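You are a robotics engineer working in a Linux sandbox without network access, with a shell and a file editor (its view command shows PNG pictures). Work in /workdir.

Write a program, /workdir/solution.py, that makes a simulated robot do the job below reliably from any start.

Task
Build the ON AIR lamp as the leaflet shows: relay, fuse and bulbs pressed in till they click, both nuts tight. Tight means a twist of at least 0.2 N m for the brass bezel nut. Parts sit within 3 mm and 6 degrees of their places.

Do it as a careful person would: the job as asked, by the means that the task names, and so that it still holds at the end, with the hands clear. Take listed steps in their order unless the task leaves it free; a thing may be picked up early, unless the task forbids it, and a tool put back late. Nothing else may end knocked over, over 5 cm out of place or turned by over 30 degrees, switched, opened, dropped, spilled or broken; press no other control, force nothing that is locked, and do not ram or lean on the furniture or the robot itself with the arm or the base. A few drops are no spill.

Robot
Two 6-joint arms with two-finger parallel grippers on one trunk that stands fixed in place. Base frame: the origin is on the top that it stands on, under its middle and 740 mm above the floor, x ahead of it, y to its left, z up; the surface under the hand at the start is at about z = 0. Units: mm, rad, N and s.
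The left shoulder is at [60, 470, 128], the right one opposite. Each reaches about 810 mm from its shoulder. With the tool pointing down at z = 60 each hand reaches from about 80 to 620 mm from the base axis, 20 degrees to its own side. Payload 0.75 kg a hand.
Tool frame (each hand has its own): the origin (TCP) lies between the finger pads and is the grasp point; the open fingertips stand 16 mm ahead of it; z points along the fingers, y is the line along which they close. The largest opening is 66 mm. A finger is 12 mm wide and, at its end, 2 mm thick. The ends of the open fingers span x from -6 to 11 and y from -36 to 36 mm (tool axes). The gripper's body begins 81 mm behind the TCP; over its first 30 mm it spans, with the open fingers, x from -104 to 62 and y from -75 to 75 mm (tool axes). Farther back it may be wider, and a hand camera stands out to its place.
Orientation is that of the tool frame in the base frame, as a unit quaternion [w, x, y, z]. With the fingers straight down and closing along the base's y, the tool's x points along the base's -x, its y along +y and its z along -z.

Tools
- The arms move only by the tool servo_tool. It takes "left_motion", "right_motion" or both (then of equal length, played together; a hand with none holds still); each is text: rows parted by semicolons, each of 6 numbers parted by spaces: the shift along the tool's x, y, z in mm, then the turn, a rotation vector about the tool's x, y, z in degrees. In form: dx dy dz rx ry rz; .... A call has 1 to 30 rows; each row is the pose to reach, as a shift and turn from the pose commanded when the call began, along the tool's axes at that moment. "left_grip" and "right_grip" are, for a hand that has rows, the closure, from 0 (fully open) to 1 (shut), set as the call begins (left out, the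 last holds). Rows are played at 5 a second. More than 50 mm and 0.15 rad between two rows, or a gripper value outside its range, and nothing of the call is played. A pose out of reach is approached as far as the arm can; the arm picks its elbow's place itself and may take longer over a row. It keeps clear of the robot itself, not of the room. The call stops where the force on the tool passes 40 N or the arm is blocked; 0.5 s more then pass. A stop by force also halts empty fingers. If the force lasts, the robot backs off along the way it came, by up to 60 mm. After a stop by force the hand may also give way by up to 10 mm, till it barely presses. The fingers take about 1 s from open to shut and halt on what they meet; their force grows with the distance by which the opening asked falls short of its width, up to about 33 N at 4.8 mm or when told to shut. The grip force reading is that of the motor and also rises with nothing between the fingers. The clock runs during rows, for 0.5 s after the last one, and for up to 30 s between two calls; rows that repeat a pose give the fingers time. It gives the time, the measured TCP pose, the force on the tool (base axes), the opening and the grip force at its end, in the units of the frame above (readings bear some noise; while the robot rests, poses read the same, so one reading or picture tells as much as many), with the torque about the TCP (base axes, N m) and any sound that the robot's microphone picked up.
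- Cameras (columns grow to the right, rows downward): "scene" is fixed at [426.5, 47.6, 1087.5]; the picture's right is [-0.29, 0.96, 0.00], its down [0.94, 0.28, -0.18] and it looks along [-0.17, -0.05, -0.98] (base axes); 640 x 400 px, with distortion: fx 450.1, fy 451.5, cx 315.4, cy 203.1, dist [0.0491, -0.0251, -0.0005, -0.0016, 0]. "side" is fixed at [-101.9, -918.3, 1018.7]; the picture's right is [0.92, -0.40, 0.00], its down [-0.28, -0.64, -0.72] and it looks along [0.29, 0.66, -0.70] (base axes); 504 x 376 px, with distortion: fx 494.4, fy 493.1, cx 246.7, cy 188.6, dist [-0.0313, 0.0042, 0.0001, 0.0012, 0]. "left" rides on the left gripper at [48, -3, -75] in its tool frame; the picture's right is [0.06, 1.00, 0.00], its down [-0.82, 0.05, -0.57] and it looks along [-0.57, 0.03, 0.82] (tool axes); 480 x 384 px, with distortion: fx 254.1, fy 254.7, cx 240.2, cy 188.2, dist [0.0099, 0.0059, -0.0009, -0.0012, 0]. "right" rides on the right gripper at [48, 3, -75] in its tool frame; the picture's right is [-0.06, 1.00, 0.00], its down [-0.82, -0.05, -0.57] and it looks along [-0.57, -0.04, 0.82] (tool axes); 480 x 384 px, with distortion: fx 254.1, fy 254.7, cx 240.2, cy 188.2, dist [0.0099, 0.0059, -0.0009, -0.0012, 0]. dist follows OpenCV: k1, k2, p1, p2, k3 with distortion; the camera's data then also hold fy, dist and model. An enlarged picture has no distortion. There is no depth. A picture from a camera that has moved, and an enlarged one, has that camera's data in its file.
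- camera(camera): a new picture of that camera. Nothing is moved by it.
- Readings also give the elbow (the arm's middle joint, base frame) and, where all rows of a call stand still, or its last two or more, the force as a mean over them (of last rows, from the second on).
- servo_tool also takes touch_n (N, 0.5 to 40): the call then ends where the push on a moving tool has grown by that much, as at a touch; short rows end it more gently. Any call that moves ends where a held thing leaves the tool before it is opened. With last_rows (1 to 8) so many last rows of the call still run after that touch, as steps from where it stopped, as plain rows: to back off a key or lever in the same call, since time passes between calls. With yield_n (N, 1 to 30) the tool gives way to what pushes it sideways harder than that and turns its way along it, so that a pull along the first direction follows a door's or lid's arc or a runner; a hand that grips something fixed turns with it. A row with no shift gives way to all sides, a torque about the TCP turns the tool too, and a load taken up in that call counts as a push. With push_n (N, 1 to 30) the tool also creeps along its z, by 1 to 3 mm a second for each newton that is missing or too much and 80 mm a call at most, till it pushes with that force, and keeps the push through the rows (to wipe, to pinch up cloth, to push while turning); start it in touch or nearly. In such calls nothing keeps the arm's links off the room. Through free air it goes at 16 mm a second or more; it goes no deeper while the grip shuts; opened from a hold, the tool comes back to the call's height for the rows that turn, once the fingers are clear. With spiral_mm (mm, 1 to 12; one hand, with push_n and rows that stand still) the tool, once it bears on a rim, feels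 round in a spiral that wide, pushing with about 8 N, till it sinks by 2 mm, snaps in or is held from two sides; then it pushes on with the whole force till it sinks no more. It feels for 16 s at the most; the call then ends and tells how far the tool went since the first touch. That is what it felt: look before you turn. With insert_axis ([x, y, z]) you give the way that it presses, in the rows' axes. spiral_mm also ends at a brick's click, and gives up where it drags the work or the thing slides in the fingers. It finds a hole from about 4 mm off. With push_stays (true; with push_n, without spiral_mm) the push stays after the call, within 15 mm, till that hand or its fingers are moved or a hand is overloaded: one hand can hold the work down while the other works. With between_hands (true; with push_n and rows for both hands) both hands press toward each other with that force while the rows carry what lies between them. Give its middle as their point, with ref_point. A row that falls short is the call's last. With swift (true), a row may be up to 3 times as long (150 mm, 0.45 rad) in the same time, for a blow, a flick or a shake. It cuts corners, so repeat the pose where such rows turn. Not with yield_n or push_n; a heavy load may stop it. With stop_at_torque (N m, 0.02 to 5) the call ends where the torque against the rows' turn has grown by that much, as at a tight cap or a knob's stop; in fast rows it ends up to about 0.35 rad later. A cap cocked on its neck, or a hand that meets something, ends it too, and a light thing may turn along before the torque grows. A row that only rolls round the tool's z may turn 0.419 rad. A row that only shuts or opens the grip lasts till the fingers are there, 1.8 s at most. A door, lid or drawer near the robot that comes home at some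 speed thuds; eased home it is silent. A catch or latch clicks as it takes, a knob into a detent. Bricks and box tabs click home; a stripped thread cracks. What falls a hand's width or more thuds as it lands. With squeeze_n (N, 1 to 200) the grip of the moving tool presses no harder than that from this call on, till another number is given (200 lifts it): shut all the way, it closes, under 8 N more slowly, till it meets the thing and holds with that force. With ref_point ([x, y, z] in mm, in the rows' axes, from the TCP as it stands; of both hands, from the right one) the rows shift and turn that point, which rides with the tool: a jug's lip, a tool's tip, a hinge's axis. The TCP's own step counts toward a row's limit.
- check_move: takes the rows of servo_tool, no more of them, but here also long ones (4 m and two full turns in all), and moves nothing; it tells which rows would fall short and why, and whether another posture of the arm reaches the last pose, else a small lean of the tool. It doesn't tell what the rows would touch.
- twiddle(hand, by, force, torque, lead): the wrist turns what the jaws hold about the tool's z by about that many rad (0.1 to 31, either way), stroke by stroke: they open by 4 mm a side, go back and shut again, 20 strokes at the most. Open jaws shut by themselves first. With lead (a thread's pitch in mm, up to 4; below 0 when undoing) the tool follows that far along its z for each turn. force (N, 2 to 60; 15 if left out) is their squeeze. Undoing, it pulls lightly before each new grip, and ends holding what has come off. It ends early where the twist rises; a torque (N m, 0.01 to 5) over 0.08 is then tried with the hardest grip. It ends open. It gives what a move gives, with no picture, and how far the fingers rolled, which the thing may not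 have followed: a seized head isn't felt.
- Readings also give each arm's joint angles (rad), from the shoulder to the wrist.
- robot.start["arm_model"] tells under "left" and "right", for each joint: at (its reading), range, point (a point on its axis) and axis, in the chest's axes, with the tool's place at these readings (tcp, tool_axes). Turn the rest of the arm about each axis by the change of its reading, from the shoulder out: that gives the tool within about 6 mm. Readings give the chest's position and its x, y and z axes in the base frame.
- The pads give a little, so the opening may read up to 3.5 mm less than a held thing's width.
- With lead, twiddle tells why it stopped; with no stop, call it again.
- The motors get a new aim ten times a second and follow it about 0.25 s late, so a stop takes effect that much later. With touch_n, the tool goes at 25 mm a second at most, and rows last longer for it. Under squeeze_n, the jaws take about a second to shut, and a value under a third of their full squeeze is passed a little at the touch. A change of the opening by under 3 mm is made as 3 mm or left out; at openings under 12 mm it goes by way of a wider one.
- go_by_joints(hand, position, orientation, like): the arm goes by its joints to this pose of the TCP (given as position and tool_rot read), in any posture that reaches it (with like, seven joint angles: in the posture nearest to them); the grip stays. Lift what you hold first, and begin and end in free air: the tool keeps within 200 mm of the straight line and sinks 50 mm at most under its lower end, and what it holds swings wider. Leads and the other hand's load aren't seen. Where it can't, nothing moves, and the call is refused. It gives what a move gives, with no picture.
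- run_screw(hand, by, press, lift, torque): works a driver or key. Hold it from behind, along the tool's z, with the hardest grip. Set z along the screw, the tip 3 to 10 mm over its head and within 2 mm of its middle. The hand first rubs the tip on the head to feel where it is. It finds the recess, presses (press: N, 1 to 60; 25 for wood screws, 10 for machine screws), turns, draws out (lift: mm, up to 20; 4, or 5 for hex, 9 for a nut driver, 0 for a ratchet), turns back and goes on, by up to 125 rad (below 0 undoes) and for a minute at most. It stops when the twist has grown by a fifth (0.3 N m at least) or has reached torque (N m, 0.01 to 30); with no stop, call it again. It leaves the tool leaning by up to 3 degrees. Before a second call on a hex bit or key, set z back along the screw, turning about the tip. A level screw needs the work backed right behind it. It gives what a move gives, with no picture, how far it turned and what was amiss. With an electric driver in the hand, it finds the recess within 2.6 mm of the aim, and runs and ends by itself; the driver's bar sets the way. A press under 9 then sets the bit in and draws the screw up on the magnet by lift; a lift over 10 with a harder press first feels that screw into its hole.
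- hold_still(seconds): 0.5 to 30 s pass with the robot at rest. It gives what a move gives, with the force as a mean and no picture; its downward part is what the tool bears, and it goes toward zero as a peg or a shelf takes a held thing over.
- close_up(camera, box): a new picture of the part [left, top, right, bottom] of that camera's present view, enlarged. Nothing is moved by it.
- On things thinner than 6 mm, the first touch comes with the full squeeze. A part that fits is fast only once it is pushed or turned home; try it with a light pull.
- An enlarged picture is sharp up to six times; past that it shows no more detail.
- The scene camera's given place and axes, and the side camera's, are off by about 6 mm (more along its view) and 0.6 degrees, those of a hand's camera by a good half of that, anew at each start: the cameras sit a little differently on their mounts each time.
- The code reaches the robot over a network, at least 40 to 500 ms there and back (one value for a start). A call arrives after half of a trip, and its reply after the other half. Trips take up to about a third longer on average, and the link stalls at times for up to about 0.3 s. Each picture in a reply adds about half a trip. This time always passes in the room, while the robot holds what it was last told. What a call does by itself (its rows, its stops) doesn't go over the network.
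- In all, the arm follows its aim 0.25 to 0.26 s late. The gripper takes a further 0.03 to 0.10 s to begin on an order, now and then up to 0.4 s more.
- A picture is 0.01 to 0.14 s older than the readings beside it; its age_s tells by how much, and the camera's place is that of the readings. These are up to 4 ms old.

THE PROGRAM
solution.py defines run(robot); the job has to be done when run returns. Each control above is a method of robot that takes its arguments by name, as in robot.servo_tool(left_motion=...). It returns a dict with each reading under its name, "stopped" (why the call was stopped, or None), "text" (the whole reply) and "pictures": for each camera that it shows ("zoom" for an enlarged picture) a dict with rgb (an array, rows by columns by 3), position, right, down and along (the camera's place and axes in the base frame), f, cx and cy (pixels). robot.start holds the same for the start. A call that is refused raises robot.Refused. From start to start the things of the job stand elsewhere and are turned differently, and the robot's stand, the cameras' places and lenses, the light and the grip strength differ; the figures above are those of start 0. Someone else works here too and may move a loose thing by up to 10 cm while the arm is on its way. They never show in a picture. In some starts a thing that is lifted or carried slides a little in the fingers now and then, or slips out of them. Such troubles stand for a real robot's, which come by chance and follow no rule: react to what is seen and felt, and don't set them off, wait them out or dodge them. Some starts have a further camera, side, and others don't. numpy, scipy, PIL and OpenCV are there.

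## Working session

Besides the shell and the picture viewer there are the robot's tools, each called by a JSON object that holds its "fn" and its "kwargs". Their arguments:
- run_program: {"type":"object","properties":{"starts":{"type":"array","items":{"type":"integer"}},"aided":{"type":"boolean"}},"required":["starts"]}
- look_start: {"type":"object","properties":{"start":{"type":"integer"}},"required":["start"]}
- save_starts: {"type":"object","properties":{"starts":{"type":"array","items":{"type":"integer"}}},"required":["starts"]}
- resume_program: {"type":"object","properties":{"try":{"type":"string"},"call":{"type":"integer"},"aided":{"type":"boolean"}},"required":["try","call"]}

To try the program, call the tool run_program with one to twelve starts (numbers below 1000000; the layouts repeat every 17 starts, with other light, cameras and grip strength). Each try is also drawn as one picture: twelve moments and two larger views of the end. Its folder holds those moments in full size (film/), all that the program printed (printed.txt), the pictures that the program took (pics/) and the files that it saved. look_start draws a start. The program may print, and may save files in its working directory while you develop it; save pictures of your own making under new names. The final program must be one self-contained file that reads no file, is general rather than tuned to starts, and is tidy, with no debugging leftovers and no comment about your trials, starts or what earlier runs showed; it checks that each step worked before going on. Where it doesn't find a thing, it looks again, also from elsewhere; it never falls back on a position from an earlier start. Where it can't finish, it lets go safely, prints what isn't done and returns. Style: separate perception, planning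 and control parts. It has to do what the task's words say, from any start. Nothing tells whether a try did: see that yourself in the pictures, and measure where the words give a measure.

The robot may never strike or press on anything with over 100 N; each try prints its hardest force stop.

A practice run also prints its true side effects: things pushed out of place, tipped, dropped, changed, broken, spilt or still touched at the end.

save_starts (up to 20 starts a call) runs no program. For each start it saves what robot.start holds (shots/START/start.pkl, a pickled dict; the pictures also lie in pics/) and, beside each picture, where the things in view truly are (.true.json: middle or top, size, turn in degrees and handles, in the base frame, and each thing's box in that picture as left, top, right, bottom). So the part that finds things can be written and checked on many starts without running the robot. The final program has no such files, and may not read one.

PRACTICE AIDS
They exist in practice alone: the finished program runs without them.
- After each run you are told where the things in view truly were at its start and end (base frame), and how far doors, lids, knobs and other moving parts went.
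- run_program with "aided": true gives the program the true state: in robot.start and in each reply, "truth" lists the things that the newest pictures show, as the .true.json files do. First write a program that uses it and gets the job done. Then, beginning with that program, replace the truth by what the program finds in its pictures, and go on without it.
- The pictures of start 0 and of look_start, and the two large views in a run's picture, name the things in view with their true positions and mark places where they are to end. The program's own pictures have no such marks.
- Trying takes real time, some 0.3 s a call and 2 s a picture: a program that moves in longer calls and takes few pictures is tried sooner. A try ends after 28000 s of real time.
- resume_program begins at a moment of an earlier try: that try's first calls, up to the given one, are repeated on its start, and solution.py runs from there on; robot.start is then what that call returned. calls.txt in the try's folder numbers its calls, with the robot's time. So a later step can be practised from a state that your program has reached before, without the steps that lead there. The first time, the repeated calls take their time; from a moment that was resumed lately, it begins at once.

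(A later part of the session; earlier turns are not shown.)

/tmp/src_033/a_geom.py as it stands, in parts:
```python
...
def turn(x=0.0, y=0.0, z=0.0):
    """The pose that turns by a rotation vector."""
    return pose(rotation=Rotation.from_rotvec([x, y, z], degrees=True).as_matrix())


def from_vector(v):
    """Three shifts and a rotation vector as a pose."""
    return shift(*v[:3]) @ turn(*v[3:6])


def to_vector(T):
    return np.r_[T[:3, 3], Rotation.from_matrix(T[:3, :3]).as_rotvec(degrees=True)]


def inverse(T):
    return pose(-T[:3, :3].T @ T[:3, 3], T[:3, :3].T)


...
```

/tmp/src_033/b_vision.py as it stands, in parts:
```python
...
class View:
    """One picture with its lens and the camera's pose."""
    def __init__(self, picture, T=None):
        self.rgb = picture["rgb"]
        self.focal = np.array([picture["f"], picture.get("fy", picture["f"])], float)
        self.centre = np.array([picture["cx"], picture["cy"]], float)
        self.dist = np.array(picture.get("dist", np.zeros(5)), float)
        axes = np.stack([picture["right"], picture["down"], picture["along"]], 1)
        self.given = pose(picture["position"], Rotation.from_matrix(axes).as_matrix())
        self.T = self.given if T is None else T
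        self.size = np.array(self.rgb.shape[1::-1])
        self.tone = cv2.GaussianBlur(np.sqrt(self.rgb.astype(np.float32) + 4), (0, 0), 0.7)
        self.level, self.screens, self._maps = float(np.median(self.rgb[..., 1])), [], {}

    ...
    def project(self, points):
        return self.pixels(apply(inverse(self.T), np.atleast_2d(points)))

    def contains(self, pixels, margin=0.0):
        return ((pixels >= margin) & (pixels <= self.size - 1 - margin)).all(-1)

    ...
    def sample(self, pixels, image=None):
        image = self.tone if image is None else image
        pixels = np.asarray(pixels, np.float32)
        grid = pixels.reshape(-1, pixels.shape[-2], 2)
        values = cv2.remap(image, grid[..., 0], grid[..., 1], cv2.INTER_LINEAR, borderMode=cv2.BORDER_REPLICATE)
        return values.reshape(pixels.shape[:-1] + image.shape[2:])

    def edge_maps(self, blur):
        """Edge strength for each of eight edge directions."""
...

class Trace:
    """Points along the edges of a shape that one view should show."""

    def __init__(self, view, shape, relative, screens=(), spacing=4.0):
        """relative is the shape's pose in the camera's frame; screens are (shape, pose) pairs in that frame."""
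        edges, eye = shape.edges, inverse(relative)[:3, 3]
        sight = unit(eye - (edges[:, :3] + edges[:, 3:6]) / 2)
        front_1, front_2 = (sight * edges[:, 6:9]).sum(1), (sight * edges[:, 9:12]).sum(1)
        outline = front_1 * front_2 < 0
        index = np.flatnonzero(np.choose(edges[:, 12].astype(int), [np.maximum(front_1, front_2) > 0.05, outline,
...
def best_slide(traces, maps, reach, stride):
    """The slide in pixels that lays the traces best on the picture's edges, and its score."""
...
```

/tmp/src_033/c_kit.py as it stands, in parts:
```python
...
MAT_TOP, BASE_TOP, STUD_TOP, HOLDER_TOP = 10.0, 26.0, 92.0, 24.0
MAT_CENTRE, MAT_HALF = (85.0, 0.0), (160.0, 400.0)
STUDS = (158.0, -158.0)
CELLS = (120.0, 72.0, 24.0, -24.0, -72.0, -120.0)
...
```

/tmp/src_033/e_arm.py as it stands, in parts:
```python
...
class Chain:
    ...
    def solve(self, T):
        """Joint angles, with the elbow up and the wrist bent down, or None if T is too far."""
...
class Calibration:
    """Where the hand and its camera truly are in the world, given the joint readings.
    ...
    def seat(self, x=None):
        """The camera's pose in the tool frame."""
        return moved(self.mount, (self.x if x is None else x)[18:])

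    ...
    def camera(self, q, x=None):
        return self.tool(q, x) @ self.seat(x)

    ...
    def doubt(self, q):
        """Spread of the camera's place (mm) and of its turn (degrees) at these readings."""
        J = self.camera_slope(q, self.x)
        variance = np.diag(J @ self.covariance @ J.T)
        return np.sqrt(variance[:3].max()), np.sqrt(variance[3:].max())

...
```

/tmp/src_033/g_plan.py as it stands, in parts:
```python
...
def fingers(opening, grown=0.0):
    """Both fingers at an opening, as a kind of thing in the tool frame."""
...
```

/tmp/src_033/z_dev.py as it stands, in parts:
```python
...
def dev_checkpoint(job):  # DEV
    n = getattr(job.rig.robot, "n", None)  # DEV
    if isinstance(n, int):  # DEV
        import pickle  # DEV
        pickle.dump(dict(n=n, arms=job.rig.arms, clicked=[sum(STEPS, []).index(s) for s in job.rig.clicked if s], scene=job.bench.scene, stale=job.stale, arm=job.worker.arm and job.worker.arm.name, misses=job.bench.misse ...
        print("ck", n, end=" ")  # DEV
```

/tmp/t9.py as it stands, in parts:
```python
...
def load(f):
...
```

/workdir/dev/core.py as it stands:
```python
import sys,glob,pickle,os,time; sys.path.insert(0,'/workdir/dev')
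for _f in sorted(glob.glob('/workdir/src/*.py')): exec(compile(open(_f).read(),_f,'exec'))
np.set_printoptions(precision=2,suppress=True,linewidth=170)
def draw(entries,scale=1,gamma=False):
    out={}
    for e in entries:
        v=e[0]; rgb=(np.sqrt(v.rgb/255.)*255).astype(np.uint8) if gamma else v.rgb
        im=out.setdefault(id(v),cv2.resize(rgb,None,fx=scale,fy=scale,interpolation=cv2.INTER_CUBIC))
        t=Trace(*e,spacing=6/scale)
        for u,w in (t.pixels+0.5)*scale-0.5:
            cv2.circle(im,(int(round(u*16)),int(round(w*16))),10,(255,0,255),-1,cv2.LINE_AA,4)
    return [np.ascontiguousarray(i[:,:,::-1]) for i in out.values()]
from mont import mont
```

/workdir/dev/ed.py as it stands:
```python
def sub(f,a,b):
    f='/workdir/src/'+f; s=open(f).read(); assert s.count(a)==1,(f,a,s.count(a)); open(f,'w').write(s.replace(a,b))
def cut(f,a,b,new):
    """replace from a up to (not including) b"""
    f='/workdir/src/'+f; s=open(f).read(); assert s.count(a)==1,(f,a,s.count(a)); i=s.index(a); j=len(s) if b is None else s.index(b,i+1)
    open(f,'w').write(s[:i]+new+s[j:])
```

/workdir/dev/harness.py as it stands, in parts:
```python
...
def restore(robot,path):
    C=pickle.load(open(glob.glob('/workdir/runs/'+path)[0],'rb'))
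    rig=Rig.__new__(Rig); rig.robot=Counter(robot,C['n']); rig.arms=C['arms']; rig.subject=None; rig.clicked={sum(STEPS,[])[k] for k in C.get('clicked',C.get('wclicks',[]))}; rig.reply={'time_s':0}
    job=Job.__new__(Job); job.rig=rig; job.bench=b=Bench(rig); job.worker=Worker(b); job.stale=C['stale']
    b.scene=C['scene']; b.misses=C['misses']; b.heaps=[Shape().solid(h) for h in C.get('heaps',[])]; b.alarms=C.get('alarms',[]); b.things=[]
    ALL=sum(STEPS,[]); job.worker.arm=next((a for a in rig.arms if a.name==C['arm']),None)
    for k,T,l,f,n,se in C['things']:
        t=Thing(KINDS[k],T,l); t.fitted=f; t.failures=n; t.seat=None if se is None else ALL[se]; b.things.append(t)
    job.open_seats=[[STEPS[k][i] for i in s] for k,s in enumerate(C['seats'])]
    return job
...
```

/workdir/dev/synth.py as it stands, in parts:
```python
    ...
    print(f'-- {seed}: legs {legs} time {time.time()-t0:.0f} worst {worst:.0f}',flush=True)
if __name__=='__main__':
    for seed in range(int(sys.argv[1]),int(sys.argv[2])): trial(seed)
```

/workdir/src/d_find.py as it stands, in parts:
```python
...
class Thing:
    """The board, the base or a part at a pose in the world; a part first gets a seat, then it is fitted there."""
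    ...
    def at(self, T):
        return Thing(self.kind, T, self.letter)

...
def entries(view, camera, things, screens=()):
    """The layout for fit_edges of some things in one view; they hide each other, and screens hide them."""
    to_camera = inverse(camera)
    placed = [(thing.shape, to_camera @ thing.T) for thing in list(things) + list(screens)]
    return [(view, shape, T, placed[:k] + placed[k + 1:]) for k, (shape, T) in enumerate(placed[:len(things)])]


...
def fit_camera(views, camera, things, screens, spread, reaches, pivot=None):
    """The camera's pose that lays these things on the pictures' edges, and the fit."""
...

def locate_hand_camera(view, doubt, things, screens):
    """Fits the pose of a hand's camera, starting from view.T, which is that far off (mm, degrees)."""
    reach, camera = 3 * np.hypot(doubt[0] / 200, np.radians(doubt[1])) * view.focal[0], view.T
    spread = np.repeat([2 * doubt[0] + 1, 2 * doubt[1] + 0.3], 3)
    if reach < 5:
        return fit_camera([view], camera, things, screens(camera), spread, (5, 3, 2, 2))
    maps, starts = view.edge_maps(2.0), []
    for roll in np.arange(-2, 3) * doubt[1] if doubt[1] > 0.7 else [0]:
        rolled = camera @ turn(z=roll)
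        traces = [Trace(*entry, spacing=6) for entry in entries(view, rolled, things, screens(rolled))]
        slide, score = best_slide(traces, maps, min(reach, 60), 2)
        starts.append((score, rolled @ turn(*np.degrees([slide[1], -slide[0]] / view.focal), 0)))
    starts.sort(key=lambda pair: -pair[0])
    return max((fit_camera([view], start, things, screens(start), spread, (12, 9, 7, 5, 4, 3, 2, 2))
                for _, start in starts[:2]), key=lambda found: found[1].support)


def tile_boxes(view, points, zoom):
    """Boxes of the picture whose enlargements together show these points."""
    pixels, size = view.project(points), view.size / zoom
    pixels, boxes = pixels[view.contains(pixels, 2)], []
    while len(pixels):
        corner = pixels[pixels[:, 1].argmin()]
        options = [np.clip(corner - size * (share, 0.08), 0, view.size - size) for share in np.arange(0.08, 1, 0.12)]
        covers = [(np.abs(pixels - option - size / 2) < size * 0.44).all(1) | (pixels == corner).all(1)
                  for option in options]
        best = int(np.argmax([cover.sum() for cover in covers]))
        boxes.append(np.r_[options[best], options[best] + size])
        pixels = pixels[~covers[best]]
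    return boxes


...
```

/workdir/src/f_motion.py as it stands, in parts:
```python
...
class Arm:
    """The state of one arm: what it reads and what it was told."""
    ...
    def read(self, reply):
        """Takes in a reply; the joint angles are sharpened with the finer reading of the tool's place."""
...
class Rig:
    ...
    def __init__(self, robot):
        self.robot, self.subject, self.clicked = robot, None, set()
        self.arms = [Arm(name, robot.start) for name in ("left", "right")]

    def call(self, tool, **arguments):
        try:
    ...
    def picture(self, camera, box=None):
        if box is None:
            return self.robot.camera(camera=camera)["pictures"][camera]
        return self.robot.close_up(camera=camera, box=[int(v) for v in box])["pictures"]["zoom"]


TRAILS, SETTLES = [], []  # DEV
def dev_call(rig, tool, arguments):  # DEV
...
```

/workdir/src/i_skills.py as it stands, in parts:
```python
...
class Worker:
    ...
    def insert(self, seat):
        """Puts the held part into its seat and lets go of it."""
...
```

View /workdir/view/m.png

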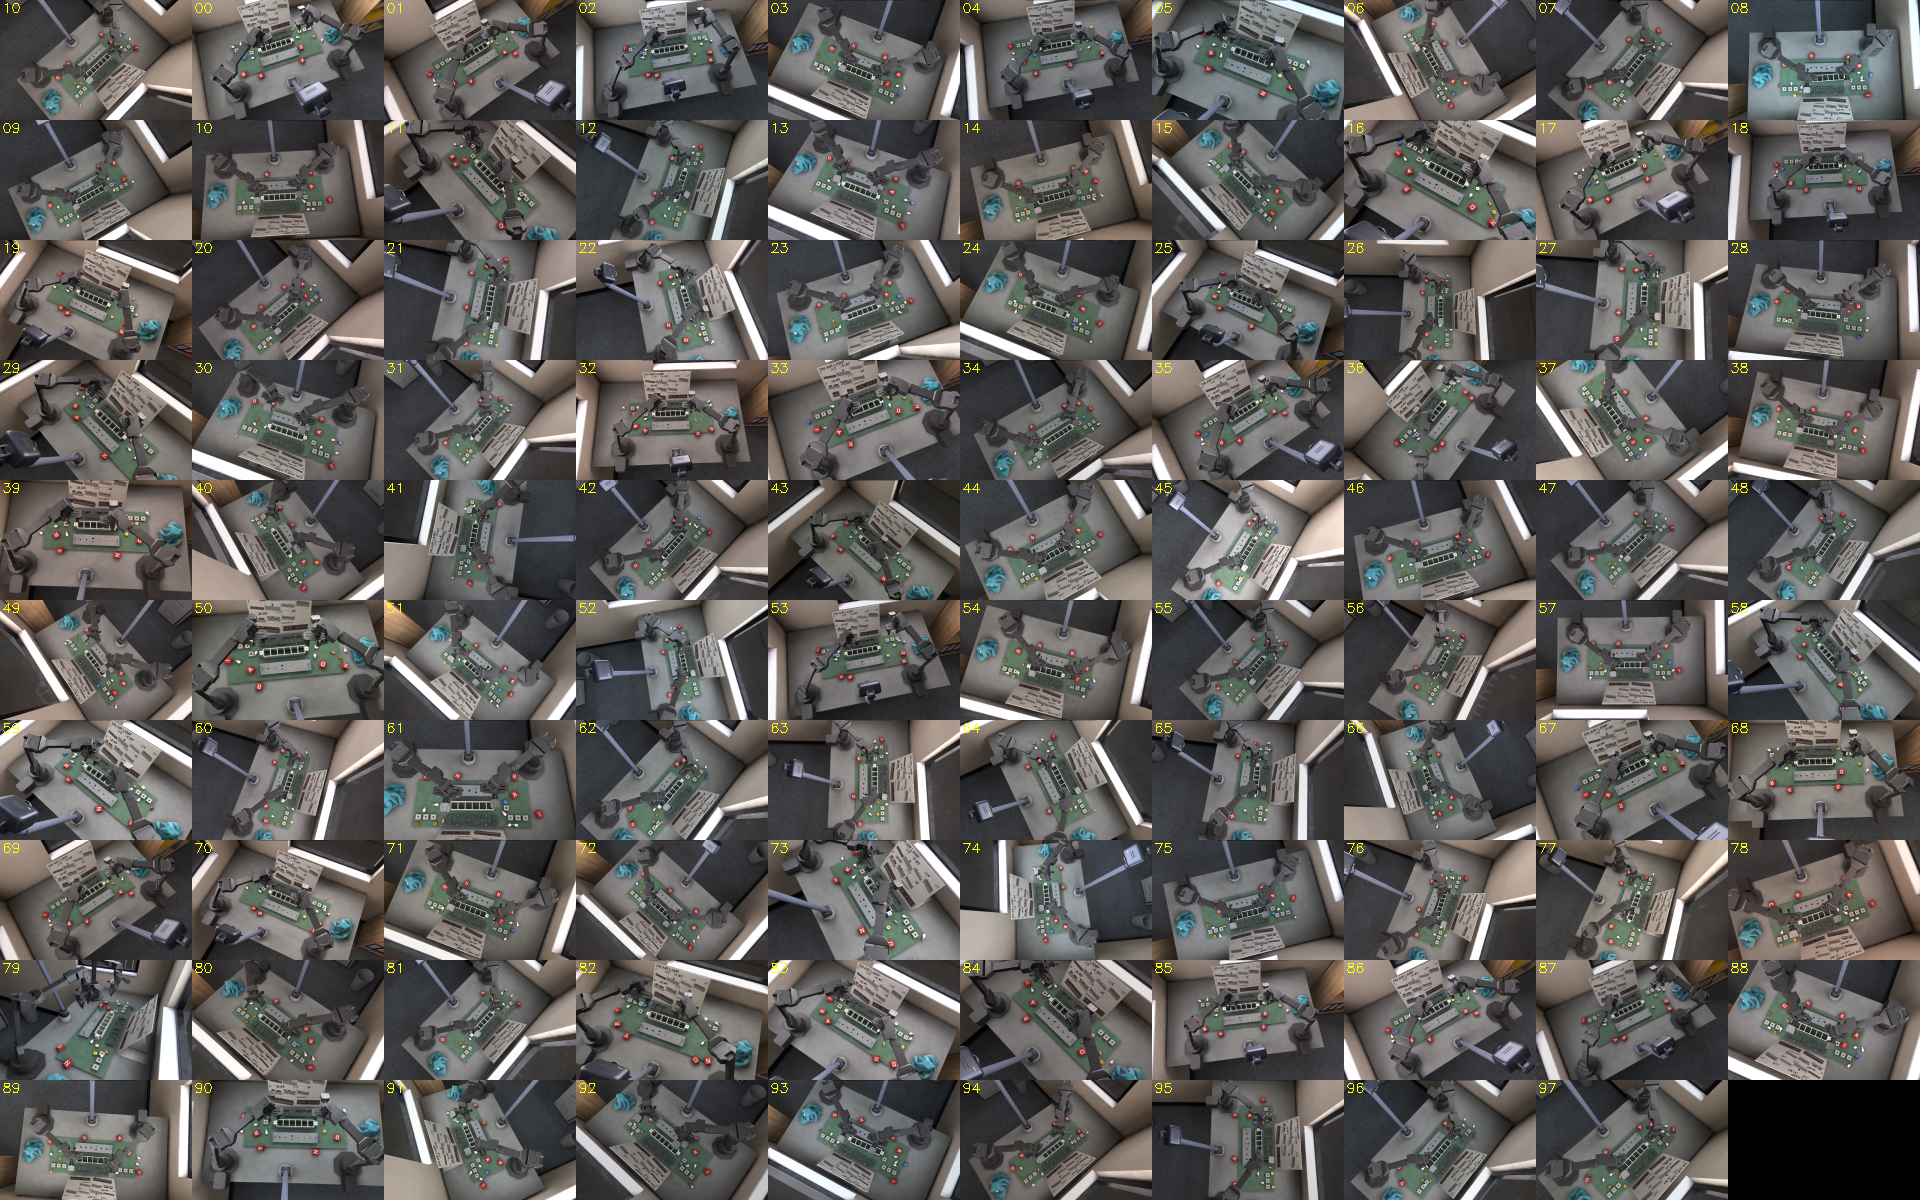

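View /workdir/view/m2.png

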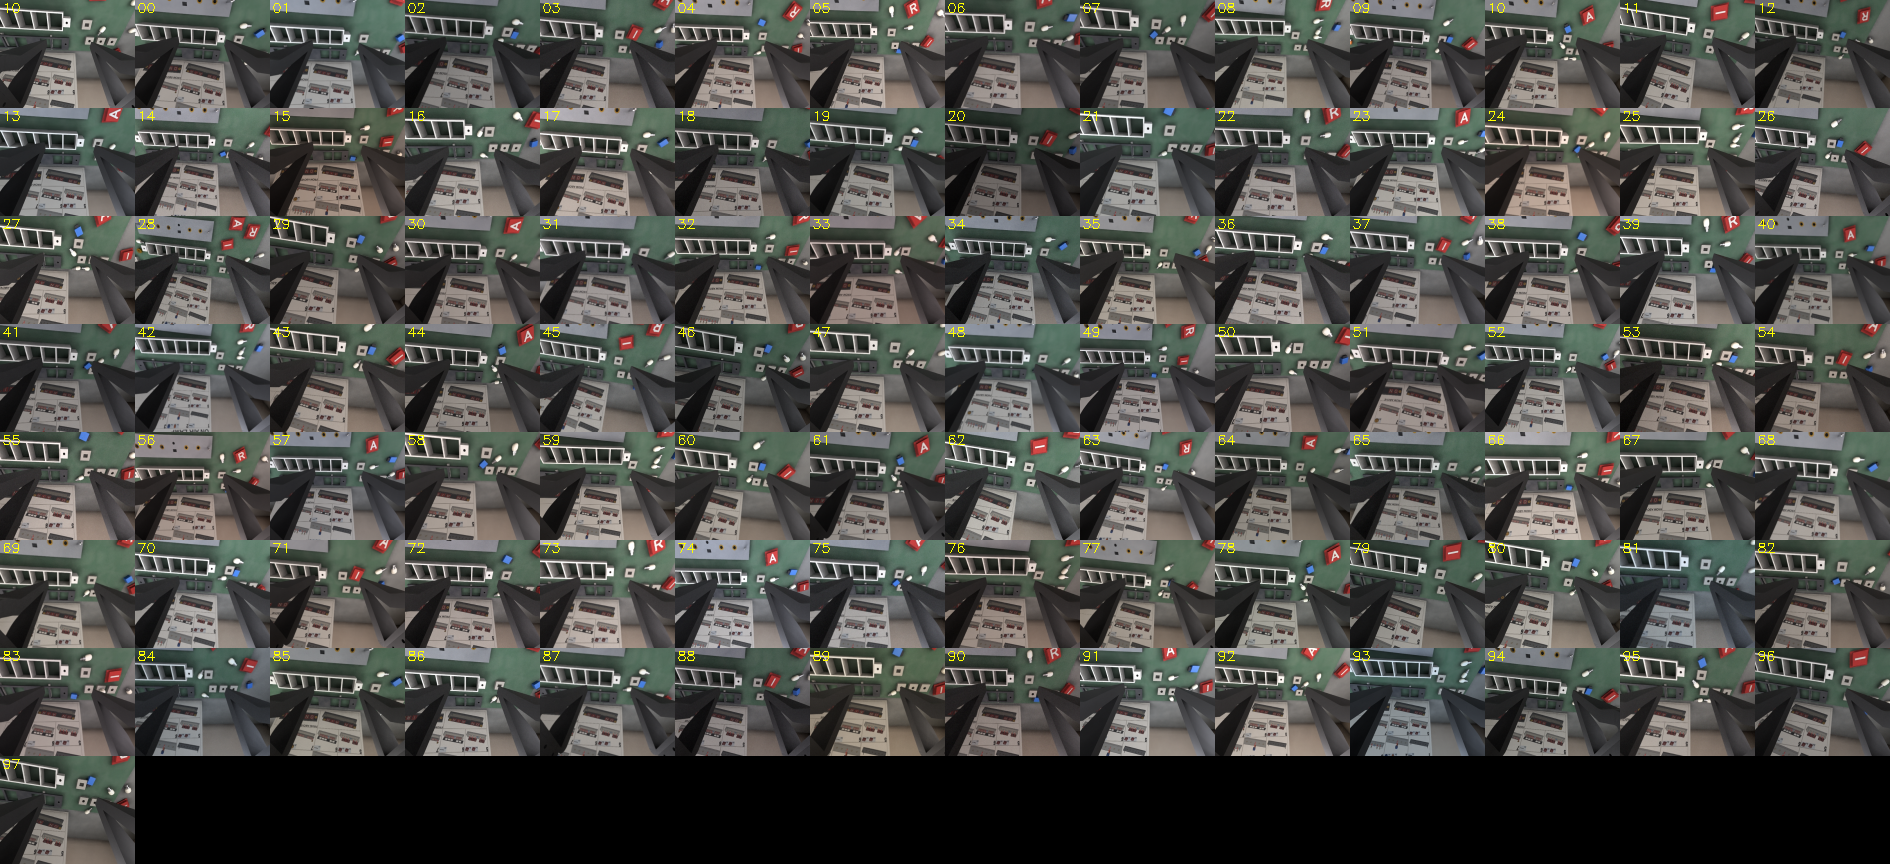

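```bash
cd /workdir && cat > /tmp/wb.py <<'EOF'
import sys; sys.path.insert(0,'/workdir/dev')
from harness import *
def matlog(picture):
    view=View(picture)
    points=np.array([(x,y,10) for x in range(150,551,8) for y in range(-450,451,8)],float)
    pixels=view.project(points); pixels=pixels[view.contains(pixels)]
    rgb=cv2.blur(picture['rgb'],(5,5))
    logs=np.log(view.sample(pixels[None],rgb)[0]+3.0)
    tint=logs-logs[:,1:2]
    tint=tint[logs[:,1]>np.quantile(logs[:,1],0.3)]
    green=-tint.sum(1)
    return np.median(tint[green>np.quantile(green,0.75)],0)[[0,2]], np.median(tint[green<np.quantile(green,0.25)],0)[[0,2]], np.median(view.rgb[...,1])
R={c:[] for c in ('scene','left','right')}; names=[]; poses=[]
for d in sorted(glob.glob('/workdir/shots/*')):
    S=pickle.load(open(d+'/start.pkl','rb')); names.append(d.split('/')[-1])
    for c in R:
        a,b,l=matlog(S['pictures'][c]); R[c].append(np.r_[a,b,b-a,l])
    p=S['pictures']['scene']; poses.append(np.r_[p['position'],np.degrees(np.arccos(-p['along'][2])),p['f']])
for c in R:
    A=np.array(R[c]); print(c,'median',np.median(A,0),'std',A.std(0),'min',A.min(0),'max',A.max(0))
    e=np.linalg.norm(A[:,:2]-np.median(A[:,:2],0),axis=1)
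    for k in np.argsort(-e)[:5]: print('   ',names[k],A[k])
P=np.array(poses); print(P.min(0),P.max(0),np.median(P,0))
for k in np.argsort(-P[:,3])[:10]: print(names[k],P[k].round())
for k in np.argsort(P[:,2])[:6]: print(names[k],P[k].round())
EOF
python /tmp/wb.py
```

```text
scene median [-0.22 -0.16  0.02  0.02  0.24  0.18 88.  ] std [ 0.03  0.02  0.03  0.02  0.    0.01 10.39] min [-0.33 -0.22 -0.1  -0.05  0.23  0.15 66.  ] max [ -0.11  -0.11   0.12   0.07   0.25   0.19 118.  ]
    1078 [-0.11 -0.22  0.12 -0.04  0.23  0.18 93.  ]
    1008 [ -0.33  -0.11  -0.1    0.07   0.24   0.18 104.  ]
    1039 [-0.14 -0.2   0.1  -0.01  0.24  0.19 93.  ]
    1005 [ -0.3   -0.12  -0.06   0.06   0.24   0.18 102.  ]
    1014 [-0.17 -0.21  0.06 -0.02  0.23  0.19 82.  ]
left median [-0.22 -0.16  0.02  0.01  0.24  0.17 82.  ] std [0.05 0.03 0.04 0.03 0.01 0.02 8.99] min [-0.32 -0.35 -0.08 -0.19  0.22  0.14 50.  ] max [  0.14  -0.09   0.38   0.08   0.26   0.21 106.  ]
    70 [ 0.14 -0.35  0.38 -0.19  0.24  0.16 82.  ]
    1093 [-0.32 -0.09 -0.08  0.08  0.25  0.18 81.  ]
    1081 [-0.32 -0.09 -0.06  0.05  0.26  0.15 84.  ]
    1015 [-0.13 -0.22  0.11 -0.04  0.24  0.18 73.  ]
    1024 [-0.13 -0.22  0.1  -0.05  0.24  0.16 84.  ]
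right median [-0.22 -0.16  0.02  0.    0.25  0.16 83.  ] std [0.03 0.02 0.03 0.03 0.01 0.01 8.34] min [-0.34 -0.27 -0.08 -0.1   0.22  0.15 65.  ] max [ -0.14  -0.11   0.1    0.07   0.27   0.21 111.  ]
    1066 [-0.34 -0.11 -0.08  0.05  0.25  0.16 84.  ]
    1071 [-0.22 -0.27  0.02 -0.1   0.24  0.17 83.  ]
    1036 [-0.31 -0.11 -0.04  0.05  0.26  0.15 93.  ]
    1014 [-0.14 -0.22  0.1  -0.06  0.24  0.16 83.  ]
    1096 [-0.3  -0.12 -0.05  0.04  0.25  0.16 76.  ]
[-275.   -687.1   694.1     2.43  317.6 ] [ 679.3   460.6  1516.7    50.43  530.2 ] [ 359.7    25.9  1392.3    13.64  491.9 ]
1079 [ 611. -687.  694.   50.  417.]
1082 [-101. -157. 1086.   26.  506.]
70 [-141. -182. 1099.   26.  530.]
1029 [ -34. -218. 1074.   25.  458.]
1 [-144.  -67. 1099.   24.  530.]
1025 [-186. -207. 1392.   24.  530.]
1059 [ -34. -196. 1067.   23.  471.]
1002 [-275.   44. 1381.   22.  530.]
1043 [ -67. -234. 1439.   22.  530.]
1053 [-272.   56. 1381.   22.  530.]
1079 [ 611. -687.  694.   50.  417.]
1058 [  60. -253. 1042.   21.  397.]
4 [ 600.   95. 1058.   20.  468.]
1092 [ 542.  253. 1058.   16.  395.]
1059 [ -34. -196. 1067.   23.  471.]
1080 [ 538.  310. 1071.   19.  406.]
```

```bash
cd /workdir && cat > /tmp/e2.py <<'EOF'
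import sys; sys.path.insert(0,'/workdir/dev')
from ed import sub, cut
sub('b_vision.py','''        self.rgb = picture["rgb"]
''','''        raw = picture["rgb"]
        self.rgb = np.where(raw > 250, raw, np.minimum(raw * picture.get("gains", 1.0), 255)).astype(np.uint8)
''')
sub('b_vision.py','np.sqrt(self.rgb.astype(np.float32) + 4)','np.sqrt(raw.astype(np.float32) + 4)')
sub('b_vision.py','''class Trace:
''','''def white_balance(picture):
    """Gains for a camera's three colours, taken from the mat: the greenest thing on the table before the robot."""
    view = View(picture)
    pixels = view.project(np.array([(x, y, MAT_TOP) for x in range(150, 551, 8) for y in range(-450, 451, 8)]))
    pixels = pixels[view.contains(pixels)]
    if len(pixels) < 100:
        return np.ones(3)
    logs = np.log(view.sample(pixels[None], cv2.blur(view.rgb, (5, 5)))[0] + 3.0)
    tints = (logs - logs[:, 1:2])[logs[:, 1] >= np.quantile(logs[:, 1], 0.3)]
    return MAT_COLOUR / np.exp(np.median(tints[tints.sum(1) <= np.quantile(tints.sum(1), 0.25)], 0))


class Trace:
''')
sub('c_kit.py','''MAT_CENTRE, MAT_HALF = (85.0, 0.0), (160.0, 400.0)
''','''MAT_CENTRE, MAT_HALF, MAT_COLOUR = (85.0, 0.0), (160.0, 400.0), (0.8, 1.0, 0.85)
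''')
sub('f_motion.py','''        self.arms = [Arm(name, robot.start) for name in ("left", "right")]
''','''        self.arms = [Arm(name, robot.start) for name in ("left", "right")]
        self.gains = {name: white_balance(robot.start["pictures"][name]) for name in ("scene", "left", "right")}
''')
cut('f_motion.py','''        if box is None:
''','''

TRAILS''','''        if box is None:
            picture = self.robot.camera(camera=camera)["pictures"][camera]
        else:
            picture = self.robot.close_up(camera=camera, box=[int(v) for v in box])["pictures"]["zoom"]
        return dict(picture, gains=self.gains[camera])
''')
sub('z_dev.py','arms=job.rig.arms,','arms=job.rig.arms, gains=job.rig.gains,')
EOF
python /tmp/e2.py; sed -i "s/rig.subject=None;/rig.subject=None; rig.gains=C.get('gains',dict(scene=1.0,left=1.0,right=1.0));/" dev/harness.py; cat runs/034_start54/pics/057_right.json; cat src/a_geom.py | sed -n 1,90p
```

```text
{"position": [188.1, -74.8, 205.8], "right": [0.0576, 0.9983, -0.0068], "down": [0.8178, -0.0433, 0.5738], "along": [0.5726, -0.0386, -0.819], "f": 254.1, "cx": 240.2, "cy": 188.2, "fy": 254.7, "dist": [0.0099, 0.0059, -0.0009, -0.0012, 0], "model": "radial", "age_s": 0.027}import contextlib
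import functools
import itertools

import cv2
import numpy as np
from scipy.spatial import ConvexHull
from scipy.spatial.transform import Rotation

# ======================================================================================
# Geometry: poses are 4 x 4 matrices, lengths in mm, angles in degrees unless noted.
# ======================================================================================

UP = np.array([0.0, 0.0, 1.0])


def unit(v):
    return v / np.maximum(np.linalg.norm(v, axis=-1, keepdims=True), 1e-12)


def pose(position=(0, 0, 0), rotation=None):
    T = np.eye(4)
    T[:3, 3] = position
    if rotation is not None:
        T[:3, :3] = rotation
    return T


def shift(x=0.0, y=0.0, z=0.0):
    return pose((x, y, z))


def turn(x=0.0, y=0.0, z=0.0):
    """The pose that turns by a rotation vector."""
    return pose(rotation=Rotation.from_rotvec([x, y, z], degrees=True).as_matrix())


def from_vector(v):
    """Three shifts and a rotation vector as a pose."""
    return shift(*v[:3]) @ turn(*v[3:6])


def to_vector(T):
    return np.r_[T[:3, 3], Rotation.from_matrix(T[:3, :3]).as_rotvec(degrees=True)]


def inverse(T):
    return pose(-T[:3, :3].T @ T[:3, 3], T[:3, :3].T)


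def apply(T, points):
    return np.asarray(points, float) @ T[:3, :3].T + T[:3, 3]


def moved(T, v):
    """T shifted and turned about its own origin by a six-vector in the outer axes."""
    return pose(T[:3, 3] + v[:3], turn(*v[3:6])[:3, :3] @ T[:3, :3])


def difference(goal, T):
    """The six-vector with which moved() takes T to goal."""
    return np.r_[goal[:3, 3] - T[:3, 3], to_vector(goal @ inverse(T))[3:]]


def frame(position, z_axis, y_hint):
    """The pose with this z axis whose y axis is nearest to the hint."""
    z = unit(np.asarray(z_axis, float))
    x = unit(np.cross(y_hint, z))
    return pose(position, np.stack([x, np.cross(z, x), z], 1))


def angle_between(a, b):
    return float(np.degrees(np.arccos(np.clip(unit(a) @ unit(b), -1, 1))))


def heading(v):
    return float(np.degrees(np.arctan2(v[1], v[0])))


def level(T):
    """A pose without its height and its tilt."""
    return shift(*T[:2, 3]) @ turn(z=heading(T[:3, 0]))


def ring(radius, z, centre=(0, 0), sides=24):
    a = np.arange(sides) * 2 * np.pi / sides
    return np.stack([centre[0] + radius * np.cos(a), centre[1] + radius * np.sin(a), np.full(sides, z)], 1)


def rectangle(half_x, half_y, z, centre=(0, 0)):
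```

```bash
cd /workdir && cat > /tmp/c1.py <<'EOF'
import sys; sys.path.insert(0,'/workdir/dev')
from harness import *
X=[];E=[]
for d in sorted(glob.glob('/workdir/runs/03[0-4]_*')):
    cks=sorted(glob.glob(d+'/ck*.pkl'))
    if not cks: continue
    try: C=pickle.load(open(cks[-1],'rb'))
    except Exception as e: continue
    for arm in C['arms']:
        c=arm.calibration; q=c.sightings[0][0]
        T0=c.camera(q,np.zeros(24)); e=to_vector(inverse(T0)@c.camera(q))
        X.append(c.x); E.append(e)
        if np.linalg.norm(e[3:])>4.5 or np.linalg.norm(e[:3])>24: print(d[-12:],arm.name,e.round(1),c.x[6:12].round(1),len(c.sightings))
X=np.array(X);E=np.array(E); print(len(X)); print('mean',X.mean(0)); print('std ',X.std(0)); print('max ',np.abs(X).max(0)); print(Calibration.SPREAD); print(E.mean(0),E.std(0),np.abs(E).max(0))
c2=Calibration(c.chain,c.base,c.mount); print(c2.doubt(q))
EOF
python /tmp/c1.py
```

```text
/030_start11 right [ 0.7 -5.  -0.3 -1.6  1.3 -5.4] [ 0.3  0.1 -0.2 -1.9  1.3 -4.3] 47
s/032_start5 right [ 11.2 -16.8  -7.3  -4.8  -1.5  -2.2] [ 1.2  0.1 -0.  -4.6  1.1  1.7] 36
s/032_start8 left [-3.5 19.9 -4.   6.7 -0.8 -7.2] [-1.5 -0.2  0.6  7.8 -1.2  1.1] 19
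/033_start36 left [23.3  8.1 -8.   3.1 -0.2  0.6] [-0.8 -0.2 -0.1  2.5  1.3 -2.2] 50
/033_start39 right [15.6  3.  21.5 -4.2 -2.4 -1.9] [ 0.4 -0.1 -0.1 -4.6  1.1  1.4] 37
/033_start42 left [12.   1.7 -7.   6.1  0.3 -7.7] [-1.7 -0.3  0.2  7.8 -1.3  1. ] 76
/033_start46 right [ 1.1  0.  -3.9 -0.6 -4.2  1.8] [ 0.1  0.2  0.2 -0.9  2.   4.4] 40
/033_start47 left [19.2  9.8 14.4 -0.2 -0.9  3. ] [-0.  -0.   0.2 -0.7  1.1 -2.1] 64
/034_start57 left [ 2.3 11.7 -3.4  3.6  0.1 -3.7] [-0.8 -0.1  0.5  4.1 -0.5  0.7] 68
/034_start60 left [ 0.6  0.8  1.   0.3  3.6 -4.2] [-0.  -0.4 -0.2 -0.2  0.8  5.3] 83
/034_start60 right [ 9.1 -1.6 -3.4 -0.7 -3.5  5.7] [ 0.3  0.1 -0.7 -0.6  0.   7.1] 49
/034_start62 right [-14.    5.5   5.1  -1.6   2.4  -6.1] [ 0.6  0.1 -0.2 -2.   1.3 -4.3] 38
/034_start66 left [ 8.2 23.7 16.2  1.3  1.6  1.1] [-0.4 -0.   0.2  0.5  2.2  0.2] 60
/034_start84 right [ 6.8  6.1  0.5  1.7  3.6 -2.4] [ 0.1 -0.6 -0.5  1.3  0.2 -4.3] 59
66
mean [ 1.05  2.24 -1.34 -0.06  0.13  0.08 -0.08 -0.12 -0.02  0.25  0.34  0.19  0.    0.   -0.04 -0.06 -0.03  0.   -0.12  0.1  -0.72 -0.03 -0.06  0.  ]
std  [8.83 8.61 2.3  0.19 0.31 0.43 0.53 0.23 0.29 2.35 1.26 2.38 0.   0.01 0.03 0.07 0.06 0.   3.16 2.29 3.83 0.24 0.22 0.03]
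max  [24.64 20.96  8.97  0.65  0.89  1.24  1.75  0.64  0.8   7.82  2.35  7.06  0.    0.1   0.19  0.25  0.21  0.    8.18  7.83 12.89  0.58  0.72  0.09]
[15.   15.    8.    0.5   0.5   1.    1.    0.7   1.    2.5   2.    4.    0.01  0.1   0.2   0.3   0.3   0.01  4.    4.    4.    0.4   0.4   0.4 ]
[ 1.82  2.21 -0.45  0.31 -0.1  -0.45] [9.16 8.49 7.15 2.16 1.9  2.38] [23.3  23.72 21.55  6.69  4.19  7.73]
(np.float64(17.632332523339183), np.float64(4.336349352055661))
```

```bash
cd /workdir && cat > /tmp/c2.py <<'EOF'
import sys; sys.path.insert(0,'/workdir/dev')
from harness import *
import json,core
core.dev_look=lambda *a:None
def pic(f):
    p=json.load(open(f[:-3]+'json')); p['rgb']=cv2.imread(f)[:,:,::-1].copy(); return p
class R: start=None; Refused=Exception
class FakeRig:
    def __init__(s,arms): s.arms=arms
    def call(s,*a,**k): pass
    def picture(s,name): return s.pic
def cases(pattern):
    for d in sorted(glob.glob('/workdir/runs/'+pattern)):
        cks=sorted(glob.glob(d+'/ck*.pkl'))
        if not cks: continue
        try: job=restore(R,d.split('/')[-1]+'/'+cks[0].split('/')[-1]); last=pickle.load(open(cks[-1],'rb'))
        except Exception as e: print(d,e); continue
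        for k,arm in enumerate(job.rig.arms):
            files=[f for f in sorted(glob.glob(d+f'/pics/*_{arm.name}.png')) if '/000_' not in f][:8]
            yield d.split('/')[-1],job.bench,arm,files,last['arms'][k].calibration
def qs(arm,files):
    return [arm.chain.solve(View(pic(f)).given@inverse(arm.calibration.mount)) for f in files]
if __name__=='__main__':
  for name,bench,arm,files,true in cases(sys.argv[1]):
    if arm.name!='right': continue
    bench.things[1].T=np.eye(4)
    for f,q in list(zip(files,qs(arm,files)))[:3]:
        c=Calibration(true.chain,true.base,true.mount); view=View(pic(f),c.camera(q)); T0=view.T; marks=bench.things[:4]
        riding=Thing(fingers(66,1.5),np.eye(4))
        screens=lambda cam:[riding.at(cam@inverse(c.seat()))]+bench.things[4:]
        maps=view.edge_maps(2.0); res=[]
        for roll in range(-14,15,2):
            rolled=T0@turn(z=roll); tr=[Trace(*e,spacing=6) for e in entries(view,rolled,marks,screens(rolled))]
            slide,score=best_slide(tr,maps,100,2); st=rolled@turn(*np.degrees([slide[1],-slide[0]]/view.focal),0)
            cam,fit=fit_camera([view],st,marks,screens(st),np.repeat([36,9],3),(12,9,7,5,4,3,2,2))
            print(roll,slide,round(score,3),round(fit.support,2),to_vector(inverse(T0)@cam).round(1))
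        print()
EOF
python /tmp/c2.py 034_start54; grep -ho "cal [0-9.]*/[0-9.]*([0-9.]*,[0-9]*)" runs/03[2-4]*/printed.txt | awk -F'[ /(,)]' '$2>3 {print $4}' | sort | uniq -c | tr '\n' ' ' | sed 's/  */ /g'
```

```text
-14 [ 34 -18] 0.106 0.3 [  1.7   2.7   6.7  -4.5  -6.9 -11.6]
-12 [30 10] 0.161 0.32 [ -6.8  -3.5   0.3   0.8  -5.  -10.5]
-10 [26 10] 0.172 0.35 [-5.  -4.  -1.4  0.8 -4.8 -9.1]
-8 [ 26 -20] 0.176 0.47 [ 1.4 11.4  9.3 -2.7 -4.7 -4.6]
-6 [ 24 -20] 0.177 0.45 [ 0.4 13.8  9.9 -2.1 -4.3 -4.3]
-4 [ 20 -20] 0.183 0.46 [-2.4  6.8 14.  -3.1 -3.  -3.1]
-2 [24 22] 0.189 0.36 [-9.4 -8.6  2.6  2.4 -3.1 -1.8]
0 [ 14 -36] 0.185 0.46 [-3.9  0.7 -1.  -7.3 -2.2 -1.9]
2 [ 10 -12] 0.169 0.6 [-9.8 24.5 11.6  1.3 -0.8 -0.9]
4 [  6 -16] 0.169 0.59 [-13.8  25.5  10.5   1.6   0.3  -1.3]
6 [  4 -10] 0.166 0.39 [-3.9 20.4  5.6  1.3 -1.4  1.8]
8 [  0 -10] 0.151 0.3 [-0.6  9.6  1.3 -0.2 -0.9  5.9]
10 [  0 -14] 0.1 0.26 [ 7.8 -5.8  1.2 -4.1 -2.  10.1]
12 [ -2 -12] 0.081 0.26 [-6.4 -4.6  5.  -3.8  1.3 10. ]
14 [-6  4] 0.076 0.27 [ 4.8 -3.3 -4.7  0.2  0.9 14.6]

-14 [46 -6] 0.143 0.42 [ -5.8 -10.7   6.4  -4.4  -9.8 -14.2]
-12 [42 -4] 0.163 0.41 [ -3.9  -9.    8.4  -3.4  -8.9 -11.9]
-10 [38  0] 0.198 0.49 [-4.7 -3.9  9.4 -1.6 -7.2 -8.3]
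-8 [34  0] 0.224 0.49 [-6.5 -1.6  8.1 -1.1 -6.3 -7.2]
-6 [28  2] 0.264 0.6 [-4.8 -6.3  9.  -1.4 -4.9 -5.3]
-4 [24  2] 0.256 0.6 [-6.8 -5.4  8.2 -1.3 -4.4 -5. ]
-2 [18 -2] 0.236 0.72 [-26.6   6.4   2.1   0.8   1.1  -0.5]
0 [14  0] 0.238 0.51 [-16.8   4.    2.7   1.    0.4   1.3]
2 [8 4] 0.227 0.56 [-8.2  0.7  2.2  0.9  0.   2. ]
4 [2 8] 0.196 0.52 [ 2.1 -4.1  2.5  0.5 -0.6  3. ]
6 [-4 10] 0.165 0.45 [ 5.8 -6.8  1.6  0.4 -0.4  3.6]
8 [-2 14] 0.147 0.43 [0.4 0.7 3.2 2.6 0.8 7.3]
10 [-12   8] 0.134 0.37 [ 1.8 -0.7 -2.2  1.4  2.3  9.1]
12 [-100   12] 0.116 0.36 [ -2.7   1.1 -20.2   1.3  21.3   9. ]
14 [-82  26] 0.118 0.35 [ 1.2  0.5 -4.6  3.5 17.3 11.8]

-14 [40 10] 0.097 0.18 [ -0.3   1.    7.3   0.5  -9.1 -13.7]
-12 [36 14] 0.104 0.22 [-7.7 -9.5  5.2  0.8 -5.9 -8.4]
-10 [-12 -14] 0.115 0.26 [-8.5  0.9 -4.9 -1.7  5.1 -9. ]
-8 [-12 -14] 0.132 0.3 [-9.9  8.5  0.4 -1.   5.3 -7. ]
-6 [ -8 -26] 0.137 0.33 [ 1.  -6.1  7.3 -6.5  2.3 -4. ]
-4 [-12 -22] 0.145 0.48 [ 5.9  0.7  6.8 -3.8  1.9 -1.2]
-2 [-14 -20] 0.178 0.52 [ 2.3  5.6  5.8 -2.7  2.7  0.2]
0 [-16 -16] 0.223 0.53 [ 2.9  5.9  5.6 -2.6  2.6  0.2]
2 [-16 -12] 0.254 0.59 [ 4.3 10.2  4.5 -1.1  2.3  0.4]
4 [-14 -10] 0.196 0.59 [ 4.2 10.1  4.5 -1.1  2.3  0.4]
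6 [-12 -12] 0.154 0.4 [-11.3   5.7   4.3  -1.    5.7   4.7]
8 [-20  -8] 0.139 0.3 [-1.5  5.8  0.1 -0.9  4.5  7.3]
10 [-22  -2] 0.117 0.26 [-9.9 -0.3 -0.9  0.1  7.  11.5]
12 [-24   4] 0.108 0.28 [-9.8 -3.   3.5  0.4  8.  13.3]
14 [-30   6] 0.091 0.26 [-3.2 -2.6  4.4  0.3  7.6 13.6]

 1 0.45 1 0.47 1 0.49 1 0.51 1 0.54 2 0.58 2 0.59 1 0.62 1 0.70 2 0.73 2 0.78 1 0.79 1 0.81 4 0.82 2 0.83 7 0.84 1 0.85 1 0.86 2 0.87 2 0.89 9 0.90 6 0.91 9 0.92 12 0.93 9 0.94 9 0.95 16 0.96 11 0.97 11 0.98 5 0.99 
```

```bash
cd /workdir && cat > /tmp/e3.py <<'EOF'
import sys; sys.path.insert(0,'/workdir/dev')
from ed import sub, cut
cut('d_find.py','def locate_hand_camera(','def tile_boxes(','''def locate_hand_camera(view, doubt, things, screens):
    """Fits the pose of a hand's camera, starting from view.T, which is that far off (mm, degrees)."""
    reach, spread = 3 * np.hypot(doubt[0] / 200, np.radians(doubt[1])) * view.focal[0], np.repeat(doubt, 3)

    def refined(start, reaches=(12, 9, 7, 5, 4, 3, 2, 2)):
        return fit_camera([view], start, things, screens(start), 2 * spread + np.repeat((1, 0.3), 3), reaches)

    def aimed(start):
        traces = [Trace(*entry, spacing=6) for entry in entries(view, start, things, screens(start))]
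        slide, score = best_slide(traces, view.edge_maps(2.0), min(reach, 70), 2)
        return score, start @ turn(*np.degrees([slide[1], -slide[0]] / view.focal), 0)
    if reach < 5:
        return refined(view.T, (5, 3, 2, 2))
    random, best = np.random.default_rng(0), refined(view.T)
    for count in (8, 30, 60):
        if best[1].support > 0.8 or best[1].count < 60:
            break
        offsets = random.normal(0, spread * (1, 1, 0.6, 0, 0, 0.8), (count, 6))
        starts = [aimed(view.T @ from_vector(offset)) for offset in offsets]
        starts = [start for _, start in sorted(starts, key=lambda pair: -pair[0])[:3]] + [best[0]]
        best = max([best] + [refined(start) for start in starts], key=lambda found: found[1].support)
    return best


''')
EOF
python /tmp/e3.py; cat > /tmp/c3.py <<'EOF'
exec(open('/tmp/c2.py').read().split("if __name__")[0])
rng=np.random.default_rng(int(sys.argv[3])); k=float(sys.argv[2]); bad=0;n=0;t=time.time()
for name,bench,arm,files,true in cases(sys.argv[1]):
    bench.things[1].T=np.eye(4)
    for f,q in list(zip(files,qs(arm,files)))[:1]:
        c=Calibration(true.chain,true.base,true.mount); T=true.camera(q)
        T0=c.camera(q) if k==0 else T@from_vector(k*rng.normal(0,[9,9,7,2.2,2,2.4]))
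        view=View(pic(f),T0); marks=bench.things[:4]; riding=Thing(fingers(66,1.5),np.eye(4))
        screens=lambda cam:[riding.at(cam@inverse(c.seat()))]+bench.things[4:]
        t1=time.time(); cam,fit=locate_hand_camera(view,c.doubt(q),marks,screens); e=to_vector(inverse(T)@cam); n+=1
        if np.linalg.norm(e[:3])>3 or np.linalg.norm(e[3:])>0.8 or fit.support<0.8:
            bad+=np.linalg.norm(e[:3])>3; print(name,arm.name,'start',to_vector(inverse(T)@T0).round(),'left',e.round(1),round(fit.support,2),round(time.time()-t1,1))
print(bad,'of',n,time.time()-t)
EOF
(python /tmp/c3.py '03[2-4]_*' 0 0 > /tmp/o1.txt &  python /tmp/c3.py '03[2-4]_*' 1.8 1 > /tmp/o2.txt; wait); cat /tmp/o1.txt /tmp/o2.txt
```

```text
032_start15 right start [ 9. -4.  2. -1.  1.  0.] left [ 0.4  2.9 -1.5  0.6 -0.2 -0.1] 0.84 1.7
032_start16 left start [ 3.  6. 10. -1.  1.  2.] left [ 0.3  3.3 -1.7  0.6  0.   0. ] 0.91 1.7
033_start36 left start [-23.  -7.   8.  -3.   0.  -1.] left [-1.   3.  -2.   0.5  0.2  0.1] 0.93 1.7
033_start36 right start [-21.   1.   2.   2.  -0.   2.] left [ 0.   2.8 -1.3  0.5 -0.1 -0. ] 0.86 1.8
033_start39 right start [-16.  -2. -21.   4.   2.   2.] left [ 1.2  2.8  0.2  0.8 -0.3 -0.2] 0.89 4.0
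033_start47 left start [-20.  -9. -14.   0.   1.  -3.] left [-0.5  3.  -1.   0.6  0.1  0.1] 0.84 1.8
034_start54 right start [ 14. -12.  -7.   2.  -1.   1.] left [-0.  10.3  7.9  3.1 -0.7 -0.4] 0.88 4.0
034_start57 left start [ -2. -12.   4.  -4.  -0.   4.] left [-0.2  2.7 -1.7  0.6  0.2  0. ] 0.87 0.3
8 of 52 87.21727180480957
032_start15 right start [ 34. -18.  -5.   8.   2.   3.] left [ 0.7  2.6 -1.5  0.5 -0.2 -0.1] 0.8 3.8
032_start16 left start [ -8. -27.   2.   0.  -4.  -3.] left [ 0.4  3.2 -1.6  0.5 -0.   0. ] 0.9 1.3
033_start36 left start [14. 11. -8. -0.  2.  2.] left [ 0.1  2.7 -1.7  0.4 -0.1 -0. ] 0.93 1.5
033_start36 right start [ 14.   4.  -1.  -1.   4. -10.] left [ 0.   2.8 -1.3  0.5 -0.1 -0. ] 0.84 1.7
033_start39 right start [-2. 11. 15.  2. -3. -7.] left [ 1.1  2.9  0.2  0.8 -0.3 -0.2] 0.89 3.7
034_start54 right start [-27.  13.  -7.  -5.   2.   6.] left [-0.2 10.1  7.9  3.  -0.7 -0.3] 0.87 3.7
034_start57 right start [  9. -17.  23.   8.  -4.   2.] left [-8.3 -4.3  1.6 -1.1  2.   0.6] 0.63 7.5
7 of 52 118.41563725471497
```

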